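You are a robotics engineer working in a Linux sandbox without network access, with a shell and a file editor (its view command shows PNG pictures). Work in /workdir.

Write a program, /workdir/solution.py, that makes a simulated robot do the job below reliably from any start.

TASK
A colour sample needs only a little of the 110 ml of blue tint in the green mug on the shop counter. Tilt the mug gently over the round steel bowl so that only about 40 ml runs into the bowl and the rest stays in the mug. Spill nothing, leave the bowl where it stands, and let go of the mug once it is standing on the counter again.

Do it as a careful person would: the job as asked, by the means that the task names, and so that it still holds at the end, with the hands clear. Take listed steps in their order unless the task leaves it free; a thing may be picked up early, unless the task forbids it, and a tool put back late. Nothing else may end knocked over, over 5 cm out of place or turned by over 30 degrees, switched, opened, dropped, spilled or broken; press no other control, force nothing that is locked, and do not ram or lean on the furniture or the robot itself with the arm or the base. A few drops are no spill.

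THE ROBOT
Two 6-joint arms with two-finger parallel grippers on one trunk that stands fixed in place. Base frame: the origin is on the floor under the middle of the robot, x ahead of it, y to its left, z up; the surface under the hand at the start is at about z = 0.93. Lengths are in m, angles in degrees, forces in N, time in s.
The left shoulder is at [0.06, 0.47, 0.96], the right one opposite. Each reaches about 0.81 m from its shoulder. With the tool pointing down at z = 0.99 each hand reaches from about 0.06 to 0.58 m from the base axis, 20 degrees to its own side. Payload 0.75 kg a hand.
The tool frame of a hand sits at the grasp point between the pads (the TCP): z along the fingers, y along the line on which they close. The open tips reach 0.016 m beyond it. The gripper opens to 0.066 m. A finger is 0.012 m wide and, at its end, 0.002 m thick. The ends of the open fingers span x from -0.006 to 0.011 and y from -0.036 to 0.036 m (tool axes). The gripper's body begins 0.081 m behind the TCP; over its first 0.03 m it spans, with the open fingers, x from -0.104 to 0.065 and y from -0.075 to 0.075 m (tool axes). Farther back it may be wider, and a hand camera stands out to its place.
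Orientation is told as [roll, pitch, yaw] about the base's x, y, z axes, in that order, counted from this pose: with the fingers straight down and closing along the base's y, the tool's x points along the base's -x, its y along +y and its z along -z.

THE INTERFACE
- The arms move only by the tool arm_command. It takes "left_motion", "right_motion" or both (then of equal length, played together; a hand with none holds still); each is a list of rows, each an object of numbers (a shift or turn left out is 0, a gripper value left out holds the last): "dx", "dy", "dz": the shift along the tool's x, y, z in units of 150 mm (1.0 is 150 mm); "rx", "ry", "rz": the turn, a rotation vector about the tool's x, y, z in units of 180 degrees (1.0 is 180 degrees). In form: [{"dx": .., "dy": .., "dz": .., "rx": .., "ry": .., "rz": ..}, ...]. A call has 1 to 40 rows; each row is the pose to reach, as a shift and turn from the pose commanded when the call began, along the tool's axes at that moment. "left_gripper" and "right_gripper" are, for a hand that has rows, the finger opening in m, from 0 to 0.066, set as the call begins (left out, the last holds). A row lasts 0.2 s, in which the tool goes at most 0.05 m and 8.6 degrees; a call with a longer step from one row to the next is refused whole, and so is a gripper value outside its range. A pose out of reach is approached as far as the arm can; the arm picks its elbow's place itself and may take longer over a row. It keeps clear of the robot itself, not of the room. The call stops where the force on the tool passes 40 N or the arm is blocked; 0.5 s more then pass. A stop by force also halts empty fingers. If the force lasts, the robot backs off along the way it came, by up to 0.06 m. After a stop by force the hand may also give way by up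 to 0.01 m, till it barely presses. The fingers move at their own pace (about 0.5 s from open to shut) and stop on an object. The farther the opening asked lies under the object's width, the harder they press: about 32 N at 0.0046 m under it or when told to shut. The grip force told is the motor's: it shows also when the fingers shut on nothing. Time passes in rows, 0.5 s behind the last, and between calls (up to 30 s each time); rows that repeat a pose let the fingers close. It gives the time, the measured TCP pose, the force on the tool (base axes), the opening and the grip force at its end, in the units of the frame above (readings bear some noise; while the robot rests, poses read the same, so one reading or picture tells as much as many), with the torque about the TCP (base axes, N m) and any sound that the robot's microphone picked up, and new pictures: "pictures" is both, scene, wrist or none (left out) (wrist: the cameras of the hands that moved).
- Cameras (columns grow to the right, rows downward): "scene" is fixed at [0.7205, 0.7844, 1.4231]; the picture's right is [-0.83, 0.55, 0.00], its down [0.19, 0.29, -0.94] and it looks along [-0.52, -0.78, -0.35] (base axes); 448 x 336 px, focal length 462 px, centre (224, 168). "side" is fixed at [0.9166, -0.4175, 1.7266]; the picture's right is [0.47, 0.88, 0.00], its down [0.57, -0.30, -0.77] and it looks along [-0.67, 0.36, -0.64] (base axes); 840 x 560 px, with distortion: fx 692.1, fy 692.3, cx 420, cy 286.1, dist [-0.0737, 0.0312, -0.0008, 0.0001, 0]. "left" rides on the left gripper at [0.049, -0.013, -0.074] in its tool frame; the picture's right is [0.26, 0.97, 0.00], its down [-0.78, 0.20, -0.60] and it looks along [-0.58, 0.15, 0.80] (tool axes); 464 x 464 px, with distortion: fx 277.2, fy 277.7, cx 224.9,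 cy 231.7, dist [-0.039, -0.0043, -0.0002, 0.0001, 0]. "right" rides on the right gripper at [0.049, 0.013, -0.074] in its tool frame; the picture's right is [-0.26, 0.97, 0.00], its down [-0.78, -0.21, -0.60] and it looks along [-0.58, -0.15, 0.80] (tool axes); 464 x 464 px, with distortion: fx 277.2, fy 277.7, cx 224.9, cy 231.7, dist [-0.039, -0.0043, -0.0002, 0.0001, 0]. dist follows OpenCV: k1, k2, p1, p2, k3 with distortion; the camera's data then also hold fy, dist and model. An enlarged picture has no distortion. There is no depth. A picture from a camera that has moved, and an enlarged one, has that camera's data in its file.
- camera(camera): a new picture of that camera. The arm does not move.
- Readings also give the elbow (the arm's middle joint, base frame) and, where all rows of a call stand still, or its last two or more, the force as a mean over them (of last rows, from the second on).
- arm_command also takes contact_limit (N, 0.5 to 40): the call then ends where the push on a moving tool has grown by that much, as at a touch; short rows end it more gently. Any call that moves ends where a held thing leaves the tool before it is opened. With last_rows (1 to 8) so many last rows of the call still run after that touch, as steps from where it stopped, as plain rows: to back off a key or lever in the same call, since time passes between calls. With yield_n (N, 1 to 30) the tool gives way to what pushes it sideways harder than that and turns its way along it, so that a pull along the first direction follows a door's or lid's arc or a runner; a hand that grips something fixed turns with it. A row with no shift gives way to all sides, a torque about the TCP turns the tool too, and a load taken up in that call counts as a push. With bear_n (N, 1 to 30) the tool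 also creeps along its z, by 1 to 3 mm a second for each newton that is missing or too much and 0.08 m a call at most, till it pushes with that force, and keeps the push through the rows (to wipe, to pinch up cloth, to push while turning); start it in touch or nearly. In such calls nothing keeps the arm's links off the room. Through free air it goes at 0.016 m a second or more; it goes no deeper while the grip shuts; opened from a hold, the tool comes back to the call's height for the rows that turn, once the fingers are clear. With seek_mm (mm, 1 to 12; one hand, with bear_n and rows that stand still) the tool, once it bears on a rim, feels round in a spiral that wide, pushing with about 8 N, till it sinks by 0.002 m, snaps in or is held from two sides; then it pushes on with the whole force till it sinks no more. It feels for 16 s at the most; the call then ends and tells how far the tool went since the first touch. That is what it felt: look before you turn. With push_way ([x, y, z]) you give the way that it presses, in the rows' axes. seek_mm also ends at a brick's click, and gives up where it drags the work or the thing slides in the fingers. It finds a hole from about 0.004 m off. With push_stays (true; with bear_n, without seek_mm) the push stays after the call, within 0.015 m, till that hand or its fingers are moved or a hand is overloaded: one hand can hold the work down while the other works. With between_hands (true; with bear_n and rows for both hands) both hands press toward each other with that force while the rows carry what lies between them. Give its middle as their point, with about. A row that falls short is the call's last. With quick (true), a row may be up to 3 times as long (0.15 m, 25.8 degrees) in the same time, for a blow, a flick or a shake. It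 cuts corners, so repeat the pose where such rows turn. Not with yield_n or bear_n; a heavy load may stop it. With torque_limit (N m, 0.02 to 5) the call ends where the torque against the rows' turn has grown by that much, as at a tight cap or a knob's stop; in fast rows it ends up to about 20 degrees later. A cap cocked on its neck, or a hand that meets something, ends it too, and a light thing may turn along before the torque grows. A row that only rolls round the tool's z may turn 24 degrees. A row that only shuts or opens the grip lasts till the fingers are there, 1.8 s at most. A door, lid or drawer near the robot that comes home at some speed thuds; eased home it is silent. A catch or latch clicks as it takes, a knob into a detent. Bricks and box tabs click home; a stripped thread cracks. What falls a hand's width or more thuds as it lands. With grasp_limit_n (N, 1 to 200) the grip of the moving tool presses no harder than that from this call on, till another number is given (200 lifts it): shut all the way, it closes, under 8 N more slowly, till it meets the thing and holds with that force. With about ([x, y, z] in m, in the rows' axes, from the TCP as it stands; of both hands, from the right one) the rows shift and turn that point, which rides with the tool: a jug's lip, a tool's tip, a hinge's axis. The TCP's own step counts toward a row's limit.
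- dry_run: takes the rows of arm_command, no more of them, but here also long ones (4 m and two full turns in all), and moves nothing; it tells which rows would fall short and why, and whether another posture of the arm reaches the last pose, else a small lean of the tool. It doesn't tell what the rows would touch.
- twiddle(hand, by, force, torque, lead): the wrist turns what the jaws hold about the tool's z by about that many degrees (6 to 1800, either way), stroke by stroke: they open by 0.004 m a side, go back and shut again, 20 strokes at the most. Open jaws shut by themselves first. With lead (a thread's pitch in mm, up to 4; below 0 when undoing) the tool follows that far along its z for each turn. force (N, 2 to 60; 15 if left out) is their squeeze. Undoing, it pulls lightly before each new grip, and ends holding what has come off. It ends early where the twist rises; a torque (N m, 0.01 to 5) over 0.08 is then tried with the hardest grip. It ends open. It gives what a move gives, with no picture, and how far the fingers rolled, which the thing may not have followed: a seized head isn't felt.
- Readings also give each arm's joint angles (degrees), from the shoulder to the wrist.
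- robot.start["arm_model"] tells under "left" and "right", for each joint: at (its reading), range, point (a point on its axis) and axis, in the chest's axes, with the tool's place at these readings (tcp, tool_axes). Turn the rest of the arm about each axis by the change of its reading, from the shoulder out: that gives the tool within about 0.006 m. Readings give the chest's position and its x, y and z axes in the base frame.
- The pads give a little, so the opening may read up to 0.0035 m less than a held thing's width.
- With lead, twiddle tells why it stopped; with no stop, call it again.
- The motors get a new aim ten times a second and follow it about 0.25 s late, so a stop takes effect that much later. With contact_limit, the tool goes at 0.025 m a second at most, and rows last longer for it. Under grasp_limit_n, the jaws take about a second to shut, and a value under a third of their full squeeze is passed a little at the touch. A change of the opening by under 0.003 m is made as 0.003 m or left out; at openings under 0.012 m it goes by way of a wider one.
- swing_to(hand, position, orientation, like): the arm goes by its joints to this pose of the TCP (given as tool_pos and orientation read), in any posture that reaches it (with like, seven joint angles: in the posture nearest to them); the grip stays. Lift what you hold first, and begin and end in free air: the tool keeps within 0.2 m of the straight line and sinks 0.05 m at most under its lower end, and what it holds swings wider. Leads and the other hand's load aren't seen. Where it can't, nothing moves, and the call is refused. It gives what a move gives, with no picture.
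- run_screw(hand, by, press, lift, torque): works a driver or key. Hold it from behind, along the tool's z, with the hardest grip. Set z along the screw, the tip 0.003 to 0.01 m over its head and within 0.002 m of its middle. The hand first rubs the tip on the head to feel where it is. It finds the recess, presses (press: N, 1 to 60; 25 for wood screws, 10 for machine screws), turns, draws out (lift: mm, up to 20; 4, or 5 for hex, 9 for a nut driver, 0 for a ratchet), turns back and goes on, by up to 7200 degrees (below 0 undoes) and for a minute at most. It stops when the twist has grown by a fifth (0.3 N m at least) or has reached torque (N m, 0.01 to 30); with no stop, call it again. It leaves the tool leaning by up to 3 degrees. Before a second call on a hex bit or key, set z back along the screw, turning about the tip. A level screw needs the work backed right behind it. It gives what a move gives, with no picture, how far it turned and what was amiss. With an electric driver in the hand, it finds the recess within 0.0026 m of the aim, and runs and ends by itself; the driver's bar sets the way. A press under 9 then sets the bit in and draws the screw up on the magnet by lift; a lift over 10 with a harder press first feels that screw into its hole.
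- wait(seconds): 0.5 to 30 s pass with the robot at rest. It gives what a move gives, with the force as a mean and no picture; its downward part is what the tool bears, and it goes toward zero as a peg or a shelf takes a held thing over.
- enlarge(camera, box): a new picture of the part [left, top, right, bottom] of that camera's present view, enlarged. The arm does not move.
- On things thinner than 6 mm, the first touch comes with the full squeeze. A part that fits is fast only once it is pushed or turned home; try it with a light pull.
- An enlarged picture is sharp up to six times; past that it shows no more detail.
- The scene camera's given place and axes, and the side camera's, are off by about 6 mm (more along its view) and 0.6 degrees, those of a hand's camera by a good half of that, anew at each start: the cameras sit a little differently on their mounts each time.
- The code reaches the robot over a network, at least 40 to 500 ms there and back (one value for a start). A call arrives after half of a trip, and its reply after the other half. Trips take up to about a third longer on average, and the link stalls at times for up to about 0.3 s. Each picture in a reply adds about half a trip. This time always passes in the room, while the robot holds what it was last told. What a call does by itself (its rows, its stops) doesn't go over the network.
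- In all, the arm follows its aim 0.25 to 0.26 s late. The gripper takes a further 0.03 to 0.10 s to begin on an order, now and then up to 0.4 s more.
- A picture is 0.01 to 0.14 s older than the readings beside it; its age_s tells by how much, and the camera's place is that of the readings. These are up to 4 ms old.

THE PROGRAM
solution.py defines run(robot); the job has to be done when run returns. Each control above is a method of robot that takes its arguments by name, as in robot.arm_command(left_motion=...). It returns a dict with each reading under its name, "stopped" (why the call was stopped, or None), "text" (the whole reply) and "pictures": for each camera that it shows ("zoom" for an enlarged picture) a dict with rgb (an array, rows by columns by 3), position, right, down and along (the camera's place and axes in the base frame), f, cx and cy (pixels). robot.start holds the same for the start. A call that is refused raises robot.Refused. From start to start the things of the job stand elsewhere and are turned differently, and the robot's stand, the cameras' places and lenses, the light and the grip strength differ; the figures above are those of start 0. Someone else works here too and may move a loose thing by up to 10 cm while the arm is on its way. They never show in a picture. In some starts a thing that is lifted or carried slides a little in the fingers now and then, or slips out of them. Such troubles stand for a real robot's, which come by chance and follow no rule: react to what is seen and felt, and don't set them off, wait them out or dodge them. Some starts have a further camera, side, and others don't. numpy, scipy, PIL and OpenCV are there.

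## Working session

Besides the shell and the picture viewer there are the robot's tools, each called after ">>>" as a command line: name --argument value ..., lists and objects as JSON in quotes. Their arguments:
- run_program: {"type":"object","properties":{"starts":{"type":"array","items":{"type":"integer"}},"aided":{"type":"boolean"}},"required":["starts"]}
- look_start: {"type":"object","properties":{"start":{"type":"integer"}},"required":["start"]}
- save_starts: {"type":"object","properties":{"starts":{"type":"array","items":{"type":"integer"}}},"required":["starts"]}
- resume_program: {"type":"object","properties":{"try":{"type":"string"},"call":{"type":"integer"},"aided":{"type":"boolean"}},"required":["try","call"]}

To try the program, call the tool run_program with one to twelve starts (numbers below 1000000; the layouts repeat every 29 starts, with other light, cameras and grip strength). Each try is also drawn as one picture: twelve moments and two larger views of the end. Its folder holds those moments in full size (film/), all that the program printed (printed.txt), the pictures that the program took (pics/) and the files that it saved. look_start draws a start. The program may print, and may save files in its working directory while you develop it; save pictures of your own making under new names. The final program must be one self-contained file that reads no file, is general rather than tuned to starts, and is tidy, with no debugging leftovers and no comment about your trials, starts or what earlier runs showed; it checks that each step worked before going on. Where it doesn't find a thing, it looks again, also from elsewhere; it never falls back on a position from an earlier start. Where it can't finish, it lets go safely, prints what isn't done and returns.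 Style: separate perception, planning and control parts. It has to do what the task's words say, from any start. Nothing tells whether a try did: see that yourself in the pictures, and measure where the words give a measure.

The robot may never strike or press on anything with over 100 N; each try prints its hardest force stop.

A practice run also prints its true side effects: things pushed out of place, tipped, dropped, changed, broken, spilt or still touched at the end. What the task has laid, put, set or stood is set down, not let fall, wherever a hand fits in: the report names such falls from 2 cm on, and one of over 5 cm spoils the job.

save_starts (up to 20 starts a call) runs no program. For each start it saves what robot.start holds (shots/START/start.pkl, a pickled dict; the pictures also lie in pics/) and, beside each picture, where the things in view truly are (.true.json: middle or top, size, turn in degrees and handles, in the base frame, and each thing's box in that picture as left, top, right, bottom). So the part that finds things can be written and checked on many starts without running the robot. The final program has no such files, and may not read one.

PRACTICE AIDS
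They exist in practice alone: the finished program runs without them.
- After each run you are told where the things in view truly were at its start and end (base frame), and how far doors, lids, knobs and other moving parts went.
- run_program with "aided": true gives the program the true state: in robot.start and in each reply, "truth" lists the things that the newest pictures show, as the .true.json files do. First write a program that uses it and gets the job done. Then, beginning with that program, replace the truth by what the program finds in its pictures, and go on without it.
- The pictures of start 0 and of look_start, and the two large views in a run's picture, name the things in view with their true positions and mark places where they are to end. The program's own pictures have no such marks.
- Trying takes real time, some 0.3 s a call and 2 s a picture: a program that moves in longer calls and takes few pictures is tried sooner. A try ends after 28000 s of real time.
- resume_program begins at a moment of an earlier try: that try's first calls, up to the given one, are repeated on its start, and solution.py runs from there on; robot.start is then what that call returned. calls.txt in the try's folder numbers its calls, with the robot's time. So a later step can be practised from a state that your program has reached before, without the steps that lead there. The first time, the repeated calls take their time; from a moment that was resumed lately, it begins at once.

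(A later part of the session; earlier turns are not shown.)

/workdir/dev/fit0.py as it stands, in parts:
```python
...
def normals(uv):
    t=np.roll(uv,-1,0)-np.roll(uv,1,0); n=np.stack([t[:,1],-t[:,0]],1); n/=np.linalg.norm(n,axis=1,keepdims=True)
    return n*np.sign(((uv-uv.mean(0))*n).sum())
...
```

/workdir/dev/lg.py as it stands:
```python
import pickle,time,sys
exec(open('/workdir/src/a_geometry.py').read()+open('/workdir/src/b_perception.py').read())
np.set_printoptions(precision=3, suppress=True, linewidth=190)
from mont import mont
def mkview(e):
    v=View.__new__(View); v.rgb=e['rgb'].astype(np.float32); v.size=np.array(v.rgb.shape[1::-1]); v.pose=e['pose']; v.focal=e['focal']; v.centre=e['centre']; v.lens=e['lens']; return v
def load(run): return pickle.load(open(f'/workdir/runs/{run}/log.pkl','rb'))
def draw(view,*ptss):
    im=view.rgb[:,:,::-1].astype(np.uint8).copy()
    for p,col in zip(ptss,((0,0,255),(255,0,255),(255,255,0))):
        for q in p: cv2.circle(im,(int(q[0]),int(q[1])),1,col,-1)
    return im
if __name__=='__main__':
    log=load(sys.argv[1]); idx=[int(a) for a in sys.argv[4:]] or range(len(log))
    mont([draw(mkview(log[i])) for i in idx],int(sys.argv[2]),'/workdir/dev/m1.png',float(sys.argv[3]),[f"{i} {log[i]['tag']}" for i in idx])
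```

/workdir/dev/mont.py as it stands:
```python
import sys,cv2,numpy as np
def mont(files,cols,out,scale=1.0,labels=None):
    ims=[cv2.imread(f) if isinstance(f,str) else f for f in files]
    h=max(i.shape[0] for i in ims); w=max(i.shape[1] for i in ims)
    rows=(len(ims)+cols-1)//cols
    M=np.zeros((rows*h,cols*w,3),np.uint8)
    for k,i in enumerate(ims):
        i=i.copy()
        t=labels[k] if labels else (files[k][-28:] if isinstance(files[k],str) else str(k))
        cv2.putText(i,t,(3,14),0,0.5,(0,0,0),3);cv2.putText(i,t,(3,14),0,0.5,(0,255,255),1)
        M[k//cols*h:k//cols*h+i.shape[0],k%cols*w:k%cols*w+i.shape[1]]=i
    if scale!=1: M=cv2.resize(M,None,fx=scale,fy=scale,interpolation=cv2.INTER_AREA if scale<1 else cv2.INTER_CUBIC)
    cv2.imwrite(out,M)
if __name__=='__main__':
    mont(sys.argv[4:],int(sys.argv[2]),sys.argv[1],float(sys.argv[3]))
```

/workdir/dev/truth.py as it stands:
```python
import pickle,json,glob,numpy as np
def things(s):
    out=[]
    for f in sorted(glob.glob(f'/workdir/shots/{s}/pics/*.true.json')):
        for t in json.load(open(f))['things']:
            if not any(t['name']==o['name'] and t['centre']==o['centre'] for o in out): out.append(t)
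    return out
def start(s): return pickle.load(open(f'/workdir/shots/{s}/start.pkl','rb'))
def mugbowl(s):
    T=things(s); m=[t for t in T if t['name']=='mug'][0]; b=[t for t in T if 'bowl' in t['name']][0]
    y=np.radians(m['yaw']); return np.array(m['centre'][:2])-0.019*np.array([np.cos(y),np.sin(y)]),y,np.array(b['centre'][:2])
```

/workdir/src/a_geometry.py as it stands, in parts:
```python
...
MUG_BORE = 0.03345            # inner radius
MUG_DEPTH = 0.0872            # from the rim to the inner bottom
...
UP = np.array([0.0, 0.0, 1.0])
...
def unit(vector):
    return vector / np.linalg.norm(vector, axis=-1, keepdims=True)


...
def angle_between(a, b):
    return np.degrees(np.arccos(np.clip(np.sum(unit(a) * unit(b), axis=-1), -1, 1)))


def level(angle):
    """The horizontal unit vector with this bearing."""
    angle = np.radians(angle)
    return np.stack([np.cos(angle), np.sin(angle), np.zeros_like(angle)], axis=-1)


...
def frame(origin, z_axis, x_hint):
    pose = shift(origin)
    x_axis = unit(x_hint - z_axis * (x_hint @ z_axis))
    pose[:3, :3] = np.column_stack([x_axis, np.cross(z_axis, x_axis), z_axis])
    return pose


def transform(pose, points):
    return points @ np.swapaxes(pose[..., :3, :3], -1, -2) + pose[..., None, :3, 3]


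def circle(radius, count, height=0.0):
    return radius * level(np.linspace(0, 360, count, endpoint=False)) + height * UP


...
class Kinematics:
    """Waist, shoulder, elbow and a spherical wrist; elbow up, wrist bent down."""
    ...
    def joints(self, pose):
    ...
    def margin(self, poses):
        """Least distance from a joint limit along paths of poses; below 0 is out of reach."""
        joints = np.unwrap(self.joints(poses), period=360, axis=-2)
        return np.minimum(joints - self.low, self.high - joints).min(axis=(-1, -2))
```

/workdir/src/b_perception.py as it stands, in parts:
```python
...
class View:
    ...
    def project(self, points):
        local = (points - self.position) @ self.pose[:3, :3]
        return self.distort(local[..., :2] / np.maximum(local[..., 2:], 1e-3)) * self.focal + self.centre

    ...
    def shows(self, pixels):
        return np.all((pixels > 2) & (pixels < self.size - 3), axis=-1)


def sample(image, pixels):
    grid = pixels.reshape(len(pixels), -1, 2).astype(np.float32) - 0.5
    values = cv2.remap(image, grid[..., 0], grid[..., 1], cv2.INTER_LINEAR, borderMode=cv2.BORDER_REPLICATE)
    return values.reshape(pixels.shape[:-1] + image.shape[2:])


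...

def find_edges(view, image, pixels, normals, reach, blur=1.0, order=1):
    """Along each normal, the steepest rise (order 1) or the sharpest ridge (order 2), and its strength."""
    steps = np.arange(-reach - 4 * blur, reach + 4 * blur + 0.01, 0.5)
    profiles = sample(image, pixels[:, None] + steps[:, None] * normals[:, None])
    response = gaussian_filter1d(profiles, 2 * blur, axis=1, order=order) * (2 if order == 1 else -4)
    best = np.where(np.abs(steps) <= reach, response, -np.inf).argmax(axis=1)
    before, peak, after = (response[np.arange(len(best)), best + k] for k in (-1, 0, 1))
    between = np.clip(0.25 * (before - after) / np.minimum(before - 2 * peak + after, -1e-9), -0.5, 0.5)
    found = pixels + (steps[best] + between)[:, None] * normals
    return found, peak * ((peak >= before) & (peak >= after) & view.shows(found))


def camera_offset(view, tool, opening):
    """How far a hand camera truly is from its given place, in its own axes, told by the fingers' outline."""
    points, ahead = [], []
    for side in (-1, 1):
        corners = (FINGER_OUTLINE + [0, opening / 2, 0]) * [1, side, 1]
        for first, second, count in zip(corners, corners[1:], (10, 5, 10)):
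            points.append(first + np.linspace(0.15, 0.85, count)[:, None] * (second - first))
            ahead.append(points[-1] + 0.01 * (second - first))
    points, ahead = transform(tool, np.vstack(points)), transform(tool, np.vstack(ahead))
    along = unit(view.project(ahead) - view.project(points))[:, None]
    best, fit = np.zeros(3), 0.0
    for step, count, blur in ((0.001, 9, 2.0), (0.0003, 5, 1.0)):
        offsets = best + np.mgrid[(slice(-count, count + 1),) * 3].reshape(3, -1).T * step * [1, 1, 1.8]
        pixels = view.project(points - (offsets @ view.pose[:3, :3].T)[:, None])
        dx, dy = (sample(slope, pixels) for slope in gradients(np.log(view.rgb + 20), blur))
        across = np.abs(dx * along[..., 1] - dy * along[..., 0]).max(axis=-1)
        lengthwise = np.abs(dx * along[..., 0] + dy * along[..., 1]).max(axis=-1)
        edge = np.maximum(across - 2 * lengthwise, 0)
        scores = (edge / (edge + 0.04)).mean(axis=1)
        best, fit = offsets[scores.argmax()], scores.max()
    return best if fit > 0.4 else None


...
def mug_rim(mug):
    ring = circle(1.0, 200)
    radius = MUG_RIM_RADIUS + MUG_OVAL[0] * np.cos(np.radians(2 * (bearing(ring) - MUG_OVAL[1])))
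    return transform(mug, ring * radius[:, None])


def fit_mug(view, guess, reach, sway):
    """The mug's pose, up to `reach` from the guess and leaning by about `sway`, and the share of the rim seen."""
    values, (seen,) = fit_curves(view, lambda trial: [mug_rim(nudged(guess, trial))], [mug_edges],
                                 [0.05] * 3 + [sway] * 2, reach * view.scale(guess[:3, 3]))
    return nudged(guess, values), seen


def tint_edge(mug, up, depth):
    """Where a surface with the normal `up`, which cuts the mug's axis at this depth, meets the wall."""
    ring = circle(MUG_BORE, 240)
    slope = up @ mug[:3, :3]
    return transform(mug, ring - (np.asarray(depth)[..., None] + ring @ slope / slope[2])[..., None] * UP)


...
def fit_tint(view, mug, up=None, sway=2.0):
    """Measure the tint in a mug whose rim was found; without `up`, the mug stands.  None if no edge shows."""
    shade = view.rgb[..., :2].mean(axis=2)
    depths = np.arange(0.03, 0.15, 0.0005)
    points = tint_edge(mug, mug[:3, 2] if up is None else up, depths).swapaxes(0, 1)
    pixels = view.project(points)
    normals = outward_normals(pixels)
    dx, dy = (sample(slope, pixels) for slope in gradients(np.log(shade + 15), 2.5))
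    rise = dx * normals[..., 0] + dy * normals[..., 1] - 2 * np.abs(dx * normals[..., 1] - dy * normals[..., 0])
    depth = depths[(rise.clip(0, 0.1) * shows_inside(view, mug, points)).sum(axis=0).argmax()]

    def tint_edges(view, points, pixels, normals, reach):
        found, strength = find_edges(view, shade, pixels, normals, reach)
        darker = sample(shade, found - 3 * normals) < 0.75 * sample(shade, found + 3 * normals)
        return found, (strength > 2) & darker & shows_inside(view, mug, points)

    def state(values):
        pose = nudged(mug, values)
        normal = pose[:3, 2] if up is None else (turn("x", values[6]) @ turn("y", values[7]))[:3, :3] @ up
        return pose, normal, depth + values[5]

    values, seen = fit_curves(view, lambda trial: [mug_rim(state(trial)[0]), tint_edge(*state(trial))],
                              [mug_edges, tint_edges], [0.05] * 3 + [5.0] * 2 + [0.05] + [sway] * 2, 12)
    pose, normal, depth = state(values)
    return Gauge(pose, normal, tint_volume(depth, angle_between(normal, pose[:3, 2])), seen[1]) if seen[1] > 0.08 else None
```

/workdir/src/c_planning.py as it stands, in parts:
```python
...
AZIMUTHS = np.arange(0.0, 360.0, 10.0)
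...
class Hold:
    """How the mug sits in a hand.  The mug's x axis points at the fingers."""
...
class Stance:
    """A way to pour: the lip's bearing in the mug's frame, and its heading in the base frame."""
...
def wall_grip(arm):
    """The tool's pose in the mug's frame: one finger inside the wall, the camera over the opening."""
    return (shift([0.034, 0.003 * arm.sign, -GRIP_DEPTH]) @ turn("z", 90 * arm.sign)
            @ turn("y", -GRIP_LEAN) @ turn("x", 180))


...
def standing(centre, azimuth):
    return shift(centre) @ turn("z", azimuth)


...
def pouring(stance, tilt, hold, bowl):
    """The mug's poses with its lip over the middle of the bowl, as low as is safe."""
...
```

```bash
cd /workdir/dev; cat > v4.py <<'E'
from lg import *
ims=[];lab=[]
for run,tag,V0 in [('009_start14','hover',88.5),('009_start5','hover',77.5),('009_start15','level',100.7),('009_start14','level',88.5)]:
    e=[e for e in load(run) if e['tag']==tag][0]; v=mkview(e); M=frame(*e['rim'],level(float(e['truth'][0]['yaw']))); M,_=fit_mug(v,M,.003,3)
    up=M[:3,2] if tag=='hover' else UP
    G=fit_tint(v,M,None if tag=='hover' else UP); k=np.pi*MUG_BORE**2*1e6
    im=cv2.resize((255*(v.rgb/255)**.7)[:,:,::-1].astype(np.uint8),None,fx=2,fy=2,interpolation=cv2.INTER_CUBIC)
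    for pts,col in ((tint_edge(M,up,MUG_DEPTH-V0/k),(0,0,255)),(tint_edge(G.mug,G.up,MUG_DEPTH-G.volume/k),(255,0,255)),(mug_rim(M),(255,0,0))):
        for q in v.project(pts)[::3]*2: cv2.circle(im,(int(q[0]),int(q[1])),1,col,-1)
    ims.append(im); lab.append(f'{run} {tag} {G.volume:.0f}')
mont(ims,2,'m1.png',1,lab)
E
python3 v4.py
```

```text
(no output)
```

View /workdir/dev/m1.png

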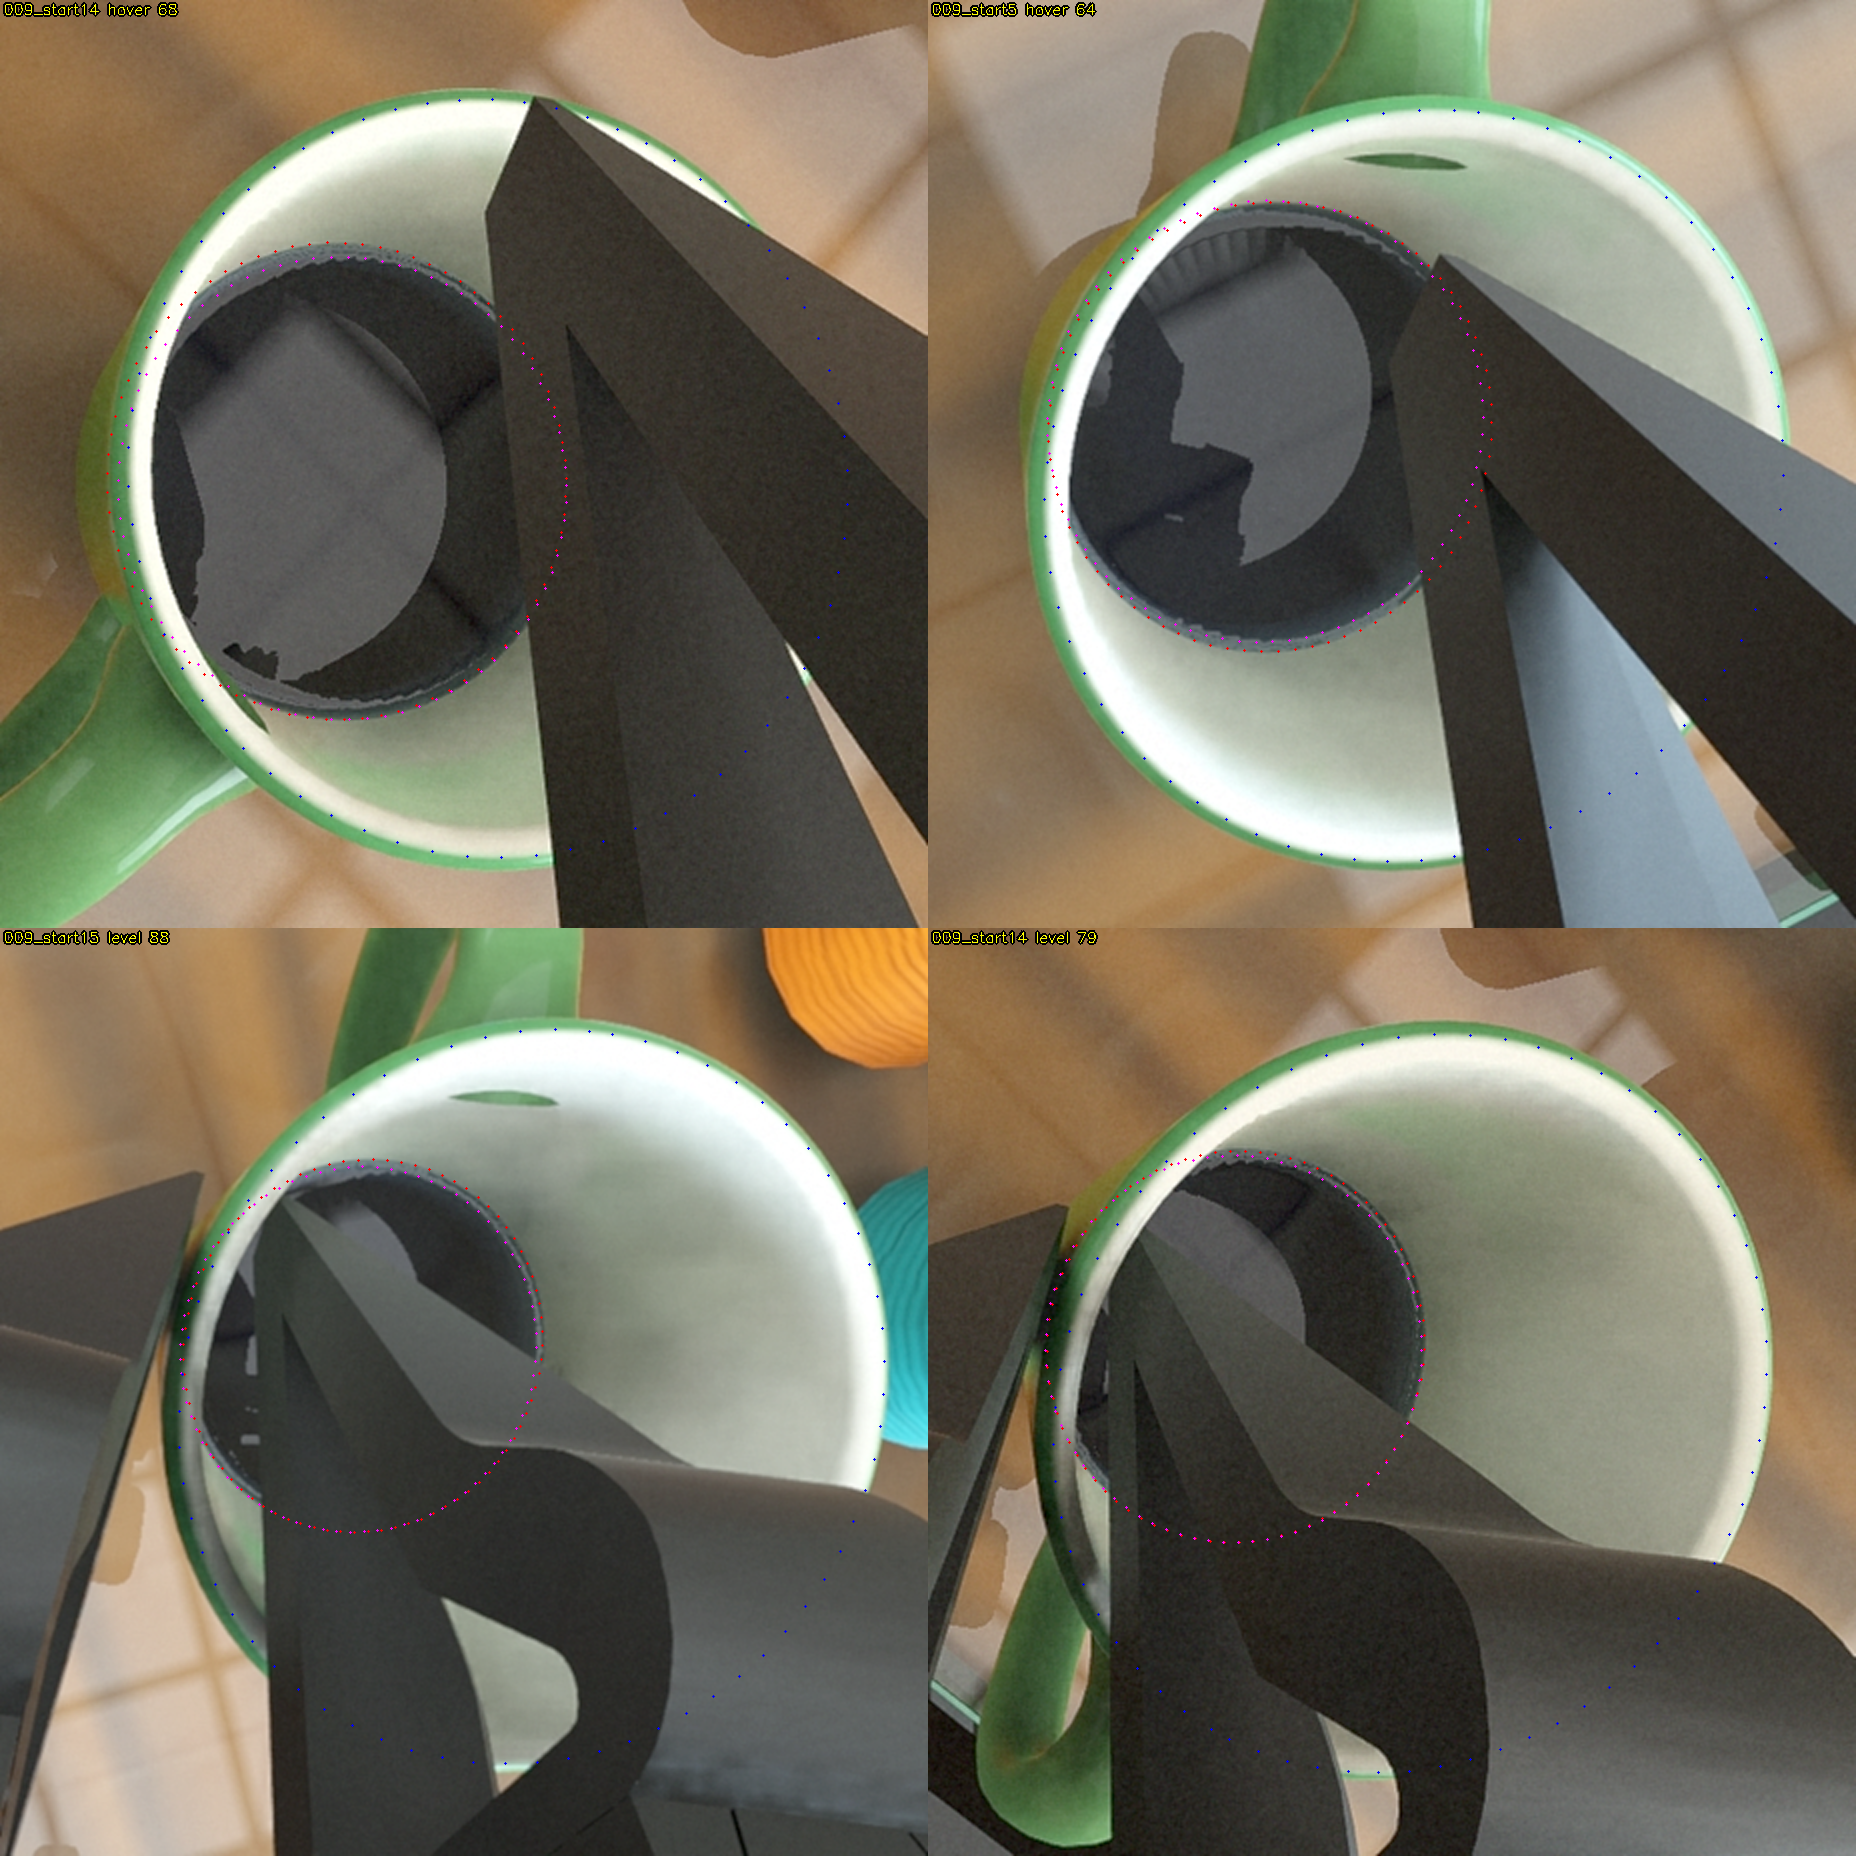

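```bash
cd /workdir; python3 - <<'E'
p='/workdir/src/b_perception.py'; s=open(p).read()
a=s.index('def find_edges'); b=s.index('def camera_offset')
s=s[:a]+'''def find_edges(view, image, pixels, normals, reach, order=1, share=1.0):
    """Along each normal, a rise (order 1) or a ridge (order 2), and its strength.

    Of those with at least `share` of the strongest one's strength, the outermost is taken.
    """
    steps = np.arange(-reach - 4, reach + 4.01, 0.5)
    profiles = sample(image, pixels[:, None] + steps[:, None] * normals[:, None])
    response = gaussian_filter1d(profiles, 2, axis=1, order=order) * (2 if order == 1 else -4)
    peaks = response * ((response == maximum_filter1d(response, 3, axis=1)) & (np.abs(steps) <= reach))
    best = len(steps) - 1 - (peaks >= share * peaks.max(axis=1, keepdims=True))[:, ::-1].argmax(axis=1)
    before, peak, after = (response[np.arange(len(best)), np.clip(best + k, 0, len(steps) - 1)] for k in (-1, 0, 1))
    between = np.clip(0.25 * (before - after) / np.minimum(before - 2 * peak + after, -1e-9), -0.5, 0.5)
    found = pixels + (steps[best] + between)[:, None] * normals
    return found, peaks[np.arange(len(best)), best] * view.shows(found)


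'''+s[b:]
s=s.replace('''    shade = view.rgb[..., :2].mean(axis=2)
''','''    shade = view.rgb[..., :2].mean(axis=2) - KB * view.rgb[..., 2]
''').replace('np.log(shade + 15)','np.log(shade.clip(0) + 15 * (1 - KB))').replace('find_edges(view, shade, pixels, normals, reach)','find_edges(view, shade, pixels, normals, reach, share=SH)').replace('0.75 * sample','DK * sample').replace('(strength > 2)','(strength > 2 * (1 - KB))')
open(p,'w').write(s)
E
cd dev; cat > t7.py <<'E'
from lg import *
VV={'008_start6':(99.8,87.8),'009_start6':(99.8,51.8),'009_start5':(77.5,61.5),'009_start14':(88.5,None),'009_start15':(100.7,None),'009_start10':(106,None)}
cases=[]
for run in VV:
    hand=None; post=0
    for e in load(run):
        if e['rim'] is None: continue
        v=mkview(e)
        if e['tag'] in('shut','open','hover2','posttop','postobl','pretop','preobl','hover','down'): hx=level(float(e['truth'][0]['yaw']))
        else: hx=e['tool'][:3,:3]@hand
        M=frame(*e['rim'],hx); hand=M[:3,0]@e['tool'][:3,:3]
        if e['tag'].startswith('th') and int(e['tag'][2:])>56: post=1; continue
        if VV[run][post] is None or e['tag'] in('down','shut','open','set') : continue
        M,sup=fit_mug(v,M,0.003,0.5 if 'top' in e['tag'] else 3)
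        cases.append((run,e['tag'],v,M,VV[run][post],e['tag'] in('preobl','hover','hover2','postobl','pretop','posttop')))
out=[]
for KB,SH,DK in [(0,1,.75),(0,.35,.85),(.4,.35,.85),(.6,1,.85),(.6,.5,.85),(.6,.35,.85),(.8,.5,.85)]:
    r=[]
    for run,tag,v,M,V,st in cases:
        G=fit_tint(v,M,None if st else UP); r.append(G.volume-V if G else np.nan)
    out.append(r)
for c,r in zip(cases,np.array(out).T): print(c[0],c[1].ljust(8),r.round(1))
E
python3 t7.py
```

```text
Traceback (most recent call last):
  File "/workdir/dev/t7.py", line 20, in <module>
    G=fit_tint(v,M,None if st else UP); r.append(G.volume-V if G else np.nan)
  File "<string>", line 350, in fit_tint
NameError: name 'KB' is not defined
```

```bash
cd /workdir/dev; sed -i 's/^    r=\[\]$/    r=[]; fit_tint.__globals__.update(KB=KB,SH=SH,DK=DK)/' t7.py; python3 t7.py
```

```text
008_start6 pretop   [0.8 0.8 0.9 1.  1.  1.  1.3]
008_start6 preobl   [-0.2 -0.1 -0.1 -0.1 -0.1 -0.1 -0.1]
008_start6 hover    [-0.4 -0.3 -0.3 -0.2 -0.2 -0.2 -0.2]
008_start6 lift     [1.9 1.8 1.6 1.8 1.7 1.8 2.1]
008_start6 level    [-0.7 -1.2 -0.4 -0.7 -0.7 -0.7  2.4]
008_start6 th40     [-5.  -5.1 -4.4 -4.5 -4.5 -4.5 -3.5]
008_start6 th50     [-5.4 -5.5 -5.7 -6.4 -6.4 -6.4 -5.9]
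008_start6 th56     [-4.6 -4.5 -5.6 -6.2 -5.8 -5.9 -5. ]
008_start6 th56     [-4.  -3.5 -4.  -3.9 -3.9 -3.8 -3.5]
008_start6 th40     [-6.3 -6.1 -2.7 -2.7 -2.8 -2.8 -2.8]
008_start6 back     [1.4 1.3 1.4 1.3 1.3 1.3 2. ]
008_start6 hover2   [0.2 0.2 0.2 0.2 0.2 0.2 0.3]
008_start6 posttop  [0.6 0.6 0.8 1.  1.  1.  1.4]
008_start6 postobl  [-0.1 -0.1 -0.   0.   0.   0.   0.1]
009_start6 pretop   [0.9 0.9 1.  1.2 1.2 1.2 1.5]
009_start6 preobl   [0.2 0.2 0.2 0.3 0.3 0.3 0.5]
009_start6 hover    [-0.5 -0.5 -0.4 -0.3 -0.3 -0.3 -0.2]
009_start6 lift     [-2.4 -1.9 -1.5 -1.1 -1.  -0.9  1.5]
009_start6 level    [-2.4 -2.4 -2.3 -2.2 -2.2 -2.2 -2.6]
009_start6 th40     [-3.  -2.3 -3.3 -2.2 -2.4 -2.4 -1.8]
009_start6 th50     [-4.9 -5.3 -6.7 -6.5 -6.5 -6.6 -3.5]
009_start6 th56     [-6.3 -7.8 -8.2 -6.6 -6.6 -6.7 -5.1]
009_start6 th56     [-3.  -6.5 -6.3 -5.9 -5.9 -5.9 -4.1]
009_start6 th40     [-1.3 -1.6 -1.3 -1.2 -0.7 -0.7 -2.2]
009_start6 back     [3.5 4.3 3.4 3.3 3.4 3.4 3.7]
009_start6 hover2   [0.1 0.  0.1 0.2 0.2 0.2 0.3]
009_start6 posttop  [-1.  -1.  -0.8 -0.6 -0.6 -0.6 -0.2]
009_start6 postobl  [ 0.1 -0.  -0.  -0.  -0.  -0.   0. ]
009_start5 pretop   [-0.8 -0.8 -0.6 -0.5 -0.5 -0.5 -0.1]
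009_start5 preobl   [1.1 1.1 1.1 1.1 1.  1.  1.1]
009_start5 hover    [-13.6  -0.2  -0.2  -0.2  -0.2  -0.2  -0.3]
009_start5 lift     [-6.1 -4.5 -4.4 -2.7 -3.3 -3.3 -3.9]
009_start5 level    [-3.5 -3.3 -2.6 -1.8 -1.8 -2.1 -1.4]
009_start5 th40     [-6.9 -6.2 -6.1 -5.4 -4.9 -4.8 -1.2]
009_start5 th50     [-9.1 -8.2 -7.4 -7.6 -7.6 -6.9 -8.2]
009_start5 th56     [ -6.4  -6.8  -7.7  -9.8 -10.3 -10.4  -3.6]
009_start5 th56     [-6.9 -7.  -7.2 -7.6 -7.7 -6.6 -1.1]
009_start5 th40     [-4.1 -4.8 -3.7 -4.6 -4.6 -3.6 -0.9]
009_start5 back     [3.2 3.4 3.1 3.  3.  3.6 3.3]
009_start5 hover2   [ 0. -0. -0. -0. -0. -0. -0.]
009_start5 posttop  [-1.2 -1.2 -1.  -0.8 -0.8 -0.8 -0.4]
009_start5 postobl  [1.5 1.4 1.3 1.3 1.3 1.3 1.2]
009_start14 pretop   [-0.3 -0.3 -0.1  0.1  0.1  0.1  0.6]
009_start14 preobl   [ 0.2  0.  -0.  -0.1 -0.1 -0.1 -0.1]
009_start14 hover    [-21.   -0.4  -0.4  -0.4  -0.3  -0.3  -0.2]
009_start14 lift     [-3.7 -4.  -5.  -4.5 -4.4 -4.8 -3.9]
009_start14 level    [-1.5 -1.9 -2.4 -2.7 -2.5 -2.8 -0. ]
009_start14 th40     [-5.5 -3.8 -3.5 -4.1 -3.9 -4.  -6.8]
009_start14 th50     [-7.  -7.5 -7.1 -7.9 -7.4 -7.5 -2.4]
009_start14 th56     [-5.6 -6.  -5.2 -5.4 -7.1 -5.4 -5.9]
009_start15 pretop   [-0.8 -0.8 -0.6 -0.5 -0.5 -0.5 -0.3]
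009_start15 preobl   [0.9 0.8 0.8 0.8 0.8 0.8 0.9]
009_start15 hover    [0.4 0.4 0.3 0.2 0.3 0.3 0.4]
009_start15 lift     [-11.9   1.3   1.3  -1.8   1.3   1.3   1.3]
009_start15 level    [-11.8  -1.1   1.5   1.    1.9   1.9   1.6]
009_start15 th40     [1.  4.3 3.7 1.1 1.1 1.3 2.6]
009_start15 th50     [-1.2 -1.2 -0.1  1.4  1.5  1.4  2.2]
009_start10 pretop   [1.6 1.6 1.6 1.7 1.7 1.7 1.8]
009_start10 preobl   [-0.3 -0.3 -0.3 -0.2 -0.3 -0.2 -0.2]
009_start10 hover    [-9.9 -0.  -0.2 -0.5 -0.3 -0.3 -0.3]
```

```bash
cd /workdir; python3 - <<'E'
p='/workdir/src/b_perception.py'; s=open(p).read()
s=s.replace('KB * view','0.5 * view').replace('15 * (1 - KB)','8').replace('share=SH','share=0.4').replace('DK * sample','0.85 * sample').replace('2 * (1 - KB)','1')
open(p,'w').write(s)
E
cd dev; cat > t8.py <<'E'
exec(open('t7.py').read().split('out=[]')[0])
g=fit_tint.__globals__
cases=[c for c in cases if not c[5]]
truth={}
for run in VV:
    for e in load(run):
        if e['rim'] is not None and e['truth']: truth[e['rgb'].sum()]=e['truth'][0]['tilt']
out=[];out2=[]
for fl,z0 in [(0,0),(.01,.06),(.02,.06),(.03,.06),(.03,.05),(.05,.04)]:
    def tint_edge(mug, up, depth):
        ring = circle(1., 240); slope = up @ mug[:3, :3]; r=MUG_BORE
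        for _ in range(3):
            d=np.asarray(depth)[..., None] + r*(ring @ slope) / slope[2]; r=MUG_BORE+fl*np.clip(z0-d,0,1)
        return transform(mug, ring*r[...,None] - d[..., None] * UP)
    g['tint_edge']=tint_edge; r=[];r2=[]
    for run,tag,v,M,V,st in cases:
        G=fit_tint(v,M,UP); r.append(G.volume-V if G else np.nan); r2.append(angle_between(G.up,G.mug[:3,2])-truth[v.rgb.astype(np.uint8).sum()] if G else np.nan)
    out.append(r); out2.append(r2)
for c,r,r2 in zip(cases,np.array(out).T,np.array(out2).T): print(c[0],c[1].ljust(8),r.round(1),r2.round(1))
E
python3 t8.py
```

```text
008_start6 lift     [1.8 1.6 2.  1.8 1.8 1.8] [0.6 0.6 0.5 0.5 0.6 0.6]
008_start6 level    [-0.4 -0.7 -0.7 -0.3 -0.4 -0.4] [-0.  -0.2 -0.2 -0.2 -0.  -0. ]
008_start6 th40     [-4.8 -5.6 -6.1 -6.6 -6.4 -6.6] [3.1 2.7 2.3 1.8 2.3 2.6]
008_start6 th50     [-6.4 -7.  -7.5 -8.3 -8.  -6.7] [2.7 2.1 1.6 1.1 1.5 1.1]
008_start6 th56     [-6.2 -7.2 -8.6 -9.9 -7.8 -5.4] [ 2.3  1.7  1.3  0.8  0.8 -0.1]
008_start6 th56     [-4.  -4.8 -5.6 -6.6 -5.1 -4.7] [ 1.5  1.   0.4 -0.   0.1 -0.2]
008_start6 th40     [-3.2 -3.2 -3.6 -4.1 -4.4 -5.5] [2.3 1.8 1.4 1.  1.6 2.4]
008_start6 back     [1.2 1.3 1.3 1.3 1.2 1.2] [0.4 0.4 0.4 0.4 0.4 0.4]
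009_start6 lift     [-0.9 -1.3 -0.8 -0.9 -0.9 -0.9] [1.2 1.  1.1 1.  1.2 1.2]
009_start6 level    [-2.3 -2.5 -2.6 -2.7 -2.3 -2.3] [1.4 1.5 1.5 1.5 1.4 1.4]
009_start6 th40     [-3.3 -4.  -4.7 -5.3 -4.3 -4.4] [2.5 2.1 1.8 1.4 1.6 1.8]
009_start6 th50     [ -6.5  -8.   -9.  -10.4  -7.1  -3.1] [2.8 2.4 2.  1.7 1.4 0.2]
009_start6 th56     [ -8.3  -8.6  -9.9 -12.4  -9.4  -4.6] [ 2.5  1.8  1.4  1.2  1.  -0.5]
009_start6 th56     [-6.1 -6.1 -6.1 -5.9 -5.4 -6.3] [4.3 3.7 3.  2.3 2.7 3.3]
009_start6 th40     [-0.7 -0.9 -1.  -1.2 -1.8 -0.7] [2.8 2.5 2.2 1.9 3.  2.8]
009_start6 back     [3.4 3.4 3.4 3.4 3.4 3.4] [1.7 1.7 1.7 1.7 1.7 1.7]
009_start5 lift     [-4.5 -4.5 -4.3 -3.5 -4.5 -4.5] [0.5 0.5 0.5 0.4 0.5 0.5]
009_start5 level    [-4.1 -4.1 -4.1 -4.1 -4.1 -4.1] [4.2 4.2 4.2 4.2 4.2 4.2]
009_start5 th40     [-4.8 -6.4 -7.  -7.6 -7.  -4.8] [1.8 2.  1.9 1.8 2.3 1.8]
009_start5 th50     [ -7.5  -6.9  -9.2 -10.2 -10.1 -10.9] [3.2 2.5 2.5 2.4 2.8 3.5]
009_start5 th56     [-10.3 -10.8 -10.9 -10.8 -10.7 -11.2] [4.2 3.7 3.1 2.4 2.6 2.6]
009_start5 th56     [-7.5 -7.8 -8.3 -8.6 -7.6 -9.6] [3.7 3.1 2.5 2.  2.1 3.5]
009_start5 th40     [-2.8 -4.7 -7.7 -8.5 -3.2 -2.8] [3.  3.2 3.7 3.6 3.  3. ]
009_start5 back     [3. 3. 3. 3. 3. 3.] [1.2 1.2 1.2 1.2 1.2 1.2]
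009_start14 lift     [-4.5 -3.5 -3.2 -3.1 -4.6 -4.5] [0.9 1.  1.  1.1 0.9 0.9]
009_start14 level    [-2.3 -2.2 -2.3 -2.3 -2.3 -2.3] [1.8 1.8 1.8 1.8 1.8 1.8]
009_start14 th40     [-3.6 -6.8 -7.  -7.4 -8.7 -7.9] [2.2 2.4 2.  1.6 2.4 2.8]
009_start14 th50     [ -7.8  -7.4  -7.1  -9.7 -10.3 -12.8] [2.3 1.6 0.9 0.9 1.4 2. ]
009_start14 th56     [-5.3 -5.9 -5.3 -7.4 -6.4 -9. ] [1.8 1.2 0.4 0.2 0.4 0.7]
009_start15 lift     [1.3 1.  0.7 0.3 1.3 1.3] [-0.  -0.1 -0.2 -0.3 -0.  -0. ]
009_start15 level    [1.8 1.5 1.2 0.9 1.8 1.8] [1.3 1.1 1.1 1.  1.3 1.3]
009_start15 th40     [ 0.9  2.3  1.5 -0.5  0.4 -1.7] [ 0.5 -0.3 -0.8 -1.1 -0.8 -0.7]
009_start15 th50     [ 0.2 -0.2 -1.6 -2.3  1.1  3.2] [ 0.9  0.3 -0.1 -0.5 -0.9 -1.6]
```

```bash
cd /workdir/dev
cat > pe3.py <<'E'
exec(open('../src/a_geometry.py').read()+open('../src/c_planning.py').read())
from truth import *
st=start(0); L,R=[Kinematics(st,s) for s in ('left','right')]
print(L.low,L.high,L.upper_arm,L.forearm,L.hand)
print([ (t['name'],t['centre'],t['size']) for t in things(0)])
GRIP_LEAN=18
for s in range(29):
    m,y,b=mugbowl(s); out=''
    bowl=np.r_[b,1.0]
    for arm in (L,R):
        d=bowl-arm.shoulder; tgt=bowl-0.015*unit(d*[1,1,0])
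        out+=' | %.3f %.3f'%(np.linalg.norm(m-arm.shoulder[:2]),np.linalg.norm(d[:2]))
        for lip in (165,150,135,120):
            hold=Hold(wall_grip(arm),90*arm.sign)
            mg=arm.margin(pouring(Stance(-arm.sign*lip,AZIMUTHS[:,None]),np.array([50,60,70,82.]),hold,tgt)@hold.tool)
            out+=' %3.0f'%mg.max()
    print(str(s).rjust(2),m.round(3),'%4.0f'%np.degrees(y),b.round(3),out)
E
python3 pe3.py
```

```text
[-169.  -98.   40. -169.   14. -169.] [169.  64. 172. 169. 120. 169.] 0.3058532000813462 0.29997471560116534 0.19970746105241033
[('mug', [0.403, 0.245, 0.977], [0.116, 0.078, 0.095]), ('cleaner bowl', [0.437, -0.097, 0.965], [0.12, 0.117, 0.07]), ('button blank', [0.563, -0.46, 0.937], [0.036, 0.034, 0.007]), ('ribbon reel', [0.575, 0.463, 0.944], [0.09, 0.09, 0.028]), ('button blank', [0.563, -0.4, 0.937], [0.036, 0.034, 0.007]), ('wool cone', [0.575, 0.318, 0.99], [0.084, 0.084, 0.12]), ('coat button', [0.56, -0.59, 0.937], [0.03, 0.029, 0.006]), ('blank dish', [0.585, -0.425, 0.941], [0.15, 0.1, 0.022]), ('ribbon reel', [0.575, 0.578, 0.944], [0.09, 0.09, 0.028]), ('coat button', [0.56, -0.63, 0.937], [0.03, 0.029, 0.006]), ('leather disc', [0.606, -0.46, 0.935], [0.043, 0.041, 0.002]), ('leather disc', [0.606, -0.4, 0.935], [0.043, 0.041, 0.002]), ('coat button', [0.56, -0.67, 0.937], [0.03, 0.029, 0.006]), ('coat button', [0.61, -0.59, 0.937], [0.03, 0.029, 0.006]), ('button dish', [0.585, -0.65, 0.941], [0.17, 0.12, 0.022]), ('coat button', [0.61, -0.63, 0.937], [0.03, 0.029, 0.006])]
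 0 [0.397 0.227]   70 [ 0.437 -0.097]  | 0.415 0.681 -29 -29  -9   3 | 0.774 0.530  29  31  36  42
 1 [0.401 0.199]   71 [ 0.38  -0.138]  | 0.435 0.687 -29 -29 -12   1 | 0.751 0.461  44  43  46  47
 2 [0.392 0.167] -144 [ 0.415 -0.032]  | 0.450 0.615   6   9  17  29 | 0.719 0.564  21  23  31  38
 3 [0.459 0.135]  -31 [ 0.392 -0.089]  | 0.521 0.650 -19  -2   7  18 | 0.725 0.505  33  38  37  46
 4 [0.384 0.179]  -44 [ 0.379 -0.173]  | 0.436 0.718 -29 -29 -29 -29 | 0.726 0.436  48  47  44  43
 5 [0.388 0.402]  -30 [0.438 0.036]  | 0.335 0.576  14  21  29  35 | 0.931 0.632  -4   6  14  24
 6 [0.358 0.277]  -62 [ 0.359 -0.036]  | 0.355 0.588  13  17  24  35 | 0.804 0.527  30  30  35  42
 7 [0.51 0.17]   84 [ 0.436 -0.102]  | 0.541 0.684 -29 -29 -13   1 | 0.783 0.526  30  32  36  42
 8 [0.388 0.193] -103 [ 0.314 -0.211]  | 0.430 0.727 -29 -29 -29 -29 | 0.740 0.363  41  40  41  40
 9 [0.451 0.267] -105 [ 0.448 -0.031]  | 0.440 0.634  -2   4  13  23 | 0.835 0.586  14  17  25  34
10 [0.337 0.244]  -64 [ 0.323 -0.046]  | 0.357 0.579  16  20  27  37 | 0.766 0.499  34  39  38  45
11 [0.49  0.179]  -34 [ 0.363 -0.093]  | 0.520 0.639  -4   1  11  21 | 0.778 0.484  38  39  44  43
12 [0.426 0.255]  -77 [ 0.405 -0.096]  | 0.425 0.663 -29 -12   3  12 | 0.812 0.509  31  36  37  44
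13 [0.394 0.071] -169 [ 0.307 -0.056]  | 0.520 0.581  16  17  28  36 | 0.635 0.482  40  39  44  45
14 [0.367 0.362]  175 [0.346 0.02 ]  | 0.325 0.533  29  28  35  44 | 0.887 0.567  18  24  31  37
15 [0.43  0.261]   69 [ 0.408 -0.03 ]  | 0.425 0.609   6  12  19  29 | 0.820 0.561  22  22  32  38
16 [0.318 0.055]  -42 [ 0.302 -0.202]  | 0.489 0.714 -29 -29 -29 -29 | 0.585 0.361  40  39  40  42
17 [0.343 0.199] -105 [ 0.316 -0.095]  | 0.392 0.620   4   7  17  27 | 0.727 0.454  45  44  45  47
18 [0.495 0.123] -167 [ 0.368 -0.093]  | 0.556 0.642  -6  -1  10  20 | 0.736 0.487  38  38  43  43
19 [0.455 0.178]   51 [ 0.474 -0.048]  | 0.491 0.663 -29  -9   1  11 | 0.759 0.591  12  16  25  32
20 [0.357 0.17 ]   66 [ 0.447 -0.209]  | 0.423 0.782 -29 -29 -29 -29 | 0.705 0.467  41  45  44  47
21 [0.514 0.134] -172 [ 0.464 -0.108]  | 0.565 0.705 -29 -29 -29 -19 | 0.755 0.543  23  28  35  43
22 [0.362 0.169]  -46 [ 0.323 -0.097]  | 0.426 0.625   1   3  16  25 | 0.707 0.457  44  44  44  47
23 [0.466 0.145]   47 [ 0.442 -0.108]  | 0.520 0.693 -29 -29 -29  -5 | 0.737 0.526  29  33  37  43
24 [0.449 0.256]   92 [0.418 0.001]  | 0.444 0.590  11  18  26  34 | 0.824 0.592  10  18  26  33
25 [0.426 0.305]   81 [ 0.338 -0.136]  | 0.401 0.667 -29  -9  -0  11 | 0.857 0.435  47  47  47  43
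26 [0.434 0.339]  -74 [ 0.435 -0.165]  | 0.396 0.737 -29 -29 -29 -29 | 0.892 0.484  39  39  43  45
27 [0.499 0.114]   50 [ 0.403 -0.138]  | 0.565 0.698 -29 -29 -29  -8 | 0.731 0.478  38  43  42  47
28 [0.49  0.159]   59 [ 0.438 -0.012]  | 0.531 0.613   6   8  19  27 | 0.762 0.594  12  15  24  34
```

```bash
cd /workdir/dev; cat > pe3.py <<'E'
exec(open('../src/a_geometry.py').read()+open('../src/c_planning.py').read())
from truth import *
st=start(0); L,R=[Kinematics(st,s) for s in ('left','right')]
AZ=np.arange(0,360,5.)
for GRIP_LEAN,GRIP_DEPTH in ((15,.017),(18,.014),(22,.011),(27,.009),(33,.005)):
    for lip in (165,150,135,120,105,90):
        out=''
        for tl in ([50,60,70,82.],[56,62,70,80.],[62,70,82.],[80.]):
            hold=Hold(wall_grip(L),90); best=None
            for d in np.arange(.5,.8,.005):
                b=L.shoulder*[1,1,0]+d*level(-55.)+UP
                P=pouring(Stance(lip,AZ[:,None]),np.array(tl),hold,b)@hold.tool; mg=L.margin(P)
                if mg.max()>3: k=mg.argmax(); best=(d,AZ[k]+55,L.joints(P[k,0]).round().astype(int)[2:5],L.joints(P[k,-1]).round().astype(int)[2:5])
            out+=' | %.3f %3.0f %s %s'%best if len(tl)==4 and tl[0]==56 else ' | %.3f'%best[0]
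        print(GRIP_LEAN,lip,out)
    for hov in (0,.035,.06):
        best=0
        for d in np.arange(.5,.8,.005):
            c=L.shoulder*[1,1,0]+d*level(-55.)+UP*(1.025+hov)
            if L.margin(standing(c,AZ[:,None])@wall_grip(L)).max()>3: best=d
        print('   pick',hov,round(best,3),end='')
    print()
E
python3 pe3.py
```

```text
15 165  | 0.595 | 0.625 180 [44 28 46] [ 81 111  23] | 0.655 | 0.715
15 150  | 0.615 | 0.640 180 [43 29 41] [ 79 122  24] | 0.660 | 0.730
15 135  | 0.635 | 0.655 225 [ 46 -51  49] [  70 -102   45] | 0.680 | 0.730
15 120  | 0.655 | 0.675 210 [ 45 -41  36] [  69 -114   30] | 0.695 | 0.730
15 105  | 0.665 | 0.685 205 [ 44 -40  35] [  64 -114   27] | 0.700 | 0.730
15 90  | 0.670 | 0.690 200 [ 44 -41  33] [  63 -117   26] | 0.705 | 0.725
   pick 0 0.585   pick 0.035 0.57   pick 0.06 0.555
18 165  | 0.605 | 0.630 185 [45 28 43] [ 82 117  21] | 0.655 | 0.720
18 150  | 0.625 | 0.650 185 [43 28 38] [ 78 131  22] | 0.670 | 0.735
18 135  | 0.645 | 0.670 225 [ 43 -51  46] [  67 -106   43] | 0.690 | 0.735
18 120  | 0.665 | 0.685 210 [ 45 -43  33] [  67 -121   29] | 0.705 | 0.735
18 105  | 0.675 | 0.695 205 [ 43 -44  32] [  62 -120   27] | 0.705 | 0.730
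18 90  | 0.680 | 0.700 200 [ 43 -46  31] [  60 -121   27] | 0.710 | 0.730
   pick 0 0.595   pick 0.035 0.58   pick 0.06 0.565
22 165  | 0.615 | 0.640 190 [45 28 41] [ 81 123  21] | 0.665 | 0.720
22 150  | 0.630 | 0.655 185 [43 36 38] [ 77 127  28] | 0.675 | 0.740
22 135  | 0.660 | 0.680 225 [ 45 -54  41] [  67 -113   41] | 0.705 | 0.740
22 120  | 0.680 | 0.700 210 [ 44 -45  29] [  64 -129   29] | 0.715 | 0.740
22 105  | 0.685 | 0.705 205 [ 44 -50  27] [  59 -128   28] | 0.715 | 0.735
22 90  | 0.695 | 0.710 195 [ 43 -44  23] [  57 -137   24] | 0.715 | 0.735
   pick 0 0.61   pick 0.035 0.59   pick 0.06 0.575
27 165  | 0.625 | 0.650 195 [44 31 39] [ 79 126  21] | 0.675 | 0.735
27 150  | 0.645 | 0.665 190 [45 40 33] [ 76 134  29] | 0.690 | 0.745
27 135  | 0.675 | 0.700 220 [ 44 -51  30] [  65 -128   33] | 0.720 | 0.745
27 120  | 0.695 | 0.710 210 [ 45 -53  22] [  62 -140   30] | 0.720 | 0.745
27 105  | 0.700 | 0.715 205 [ 43 -59  23] [  56 -137   29] | 0.720 | 0.735
27 90  | 0.705 | 0.715 200 [ 44 -65  25] [  54 -134   31] | 0.720 | 0.735
   pick 0 0.625   pick 0.035 0.61   pick 0.06 0.595
33 165  | 0.640 | 0.660 200 [45 36 36] [ 78 129  23] | 0.685 | 0.740
33 150  | 0.670 | 0.690 240 [ 44 -60  42] [  65 -114   45] | 0.710 | 0.755
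33 135  | 0.695 | 0.715 220 [ 45 -57  22] [  63 -141   32] | 0.730 | 0.755
33 120  | 0.710 | 0.720 215 [ 45 -72  22] [  56 -140   33] | 0.730 | 0.745
33 105  | 0.715 | 0.725 205 [ 43 -75  19] [  51 -147   31] | 0.730 | 0.740
33 90  | 0.715 | 0.720 200 [ 46 -84  23] [  51 -142   35] | 0.725 | 0.735
   pick 0 0.645   pick 0.035 0.63   pick 0.06 0.615
```

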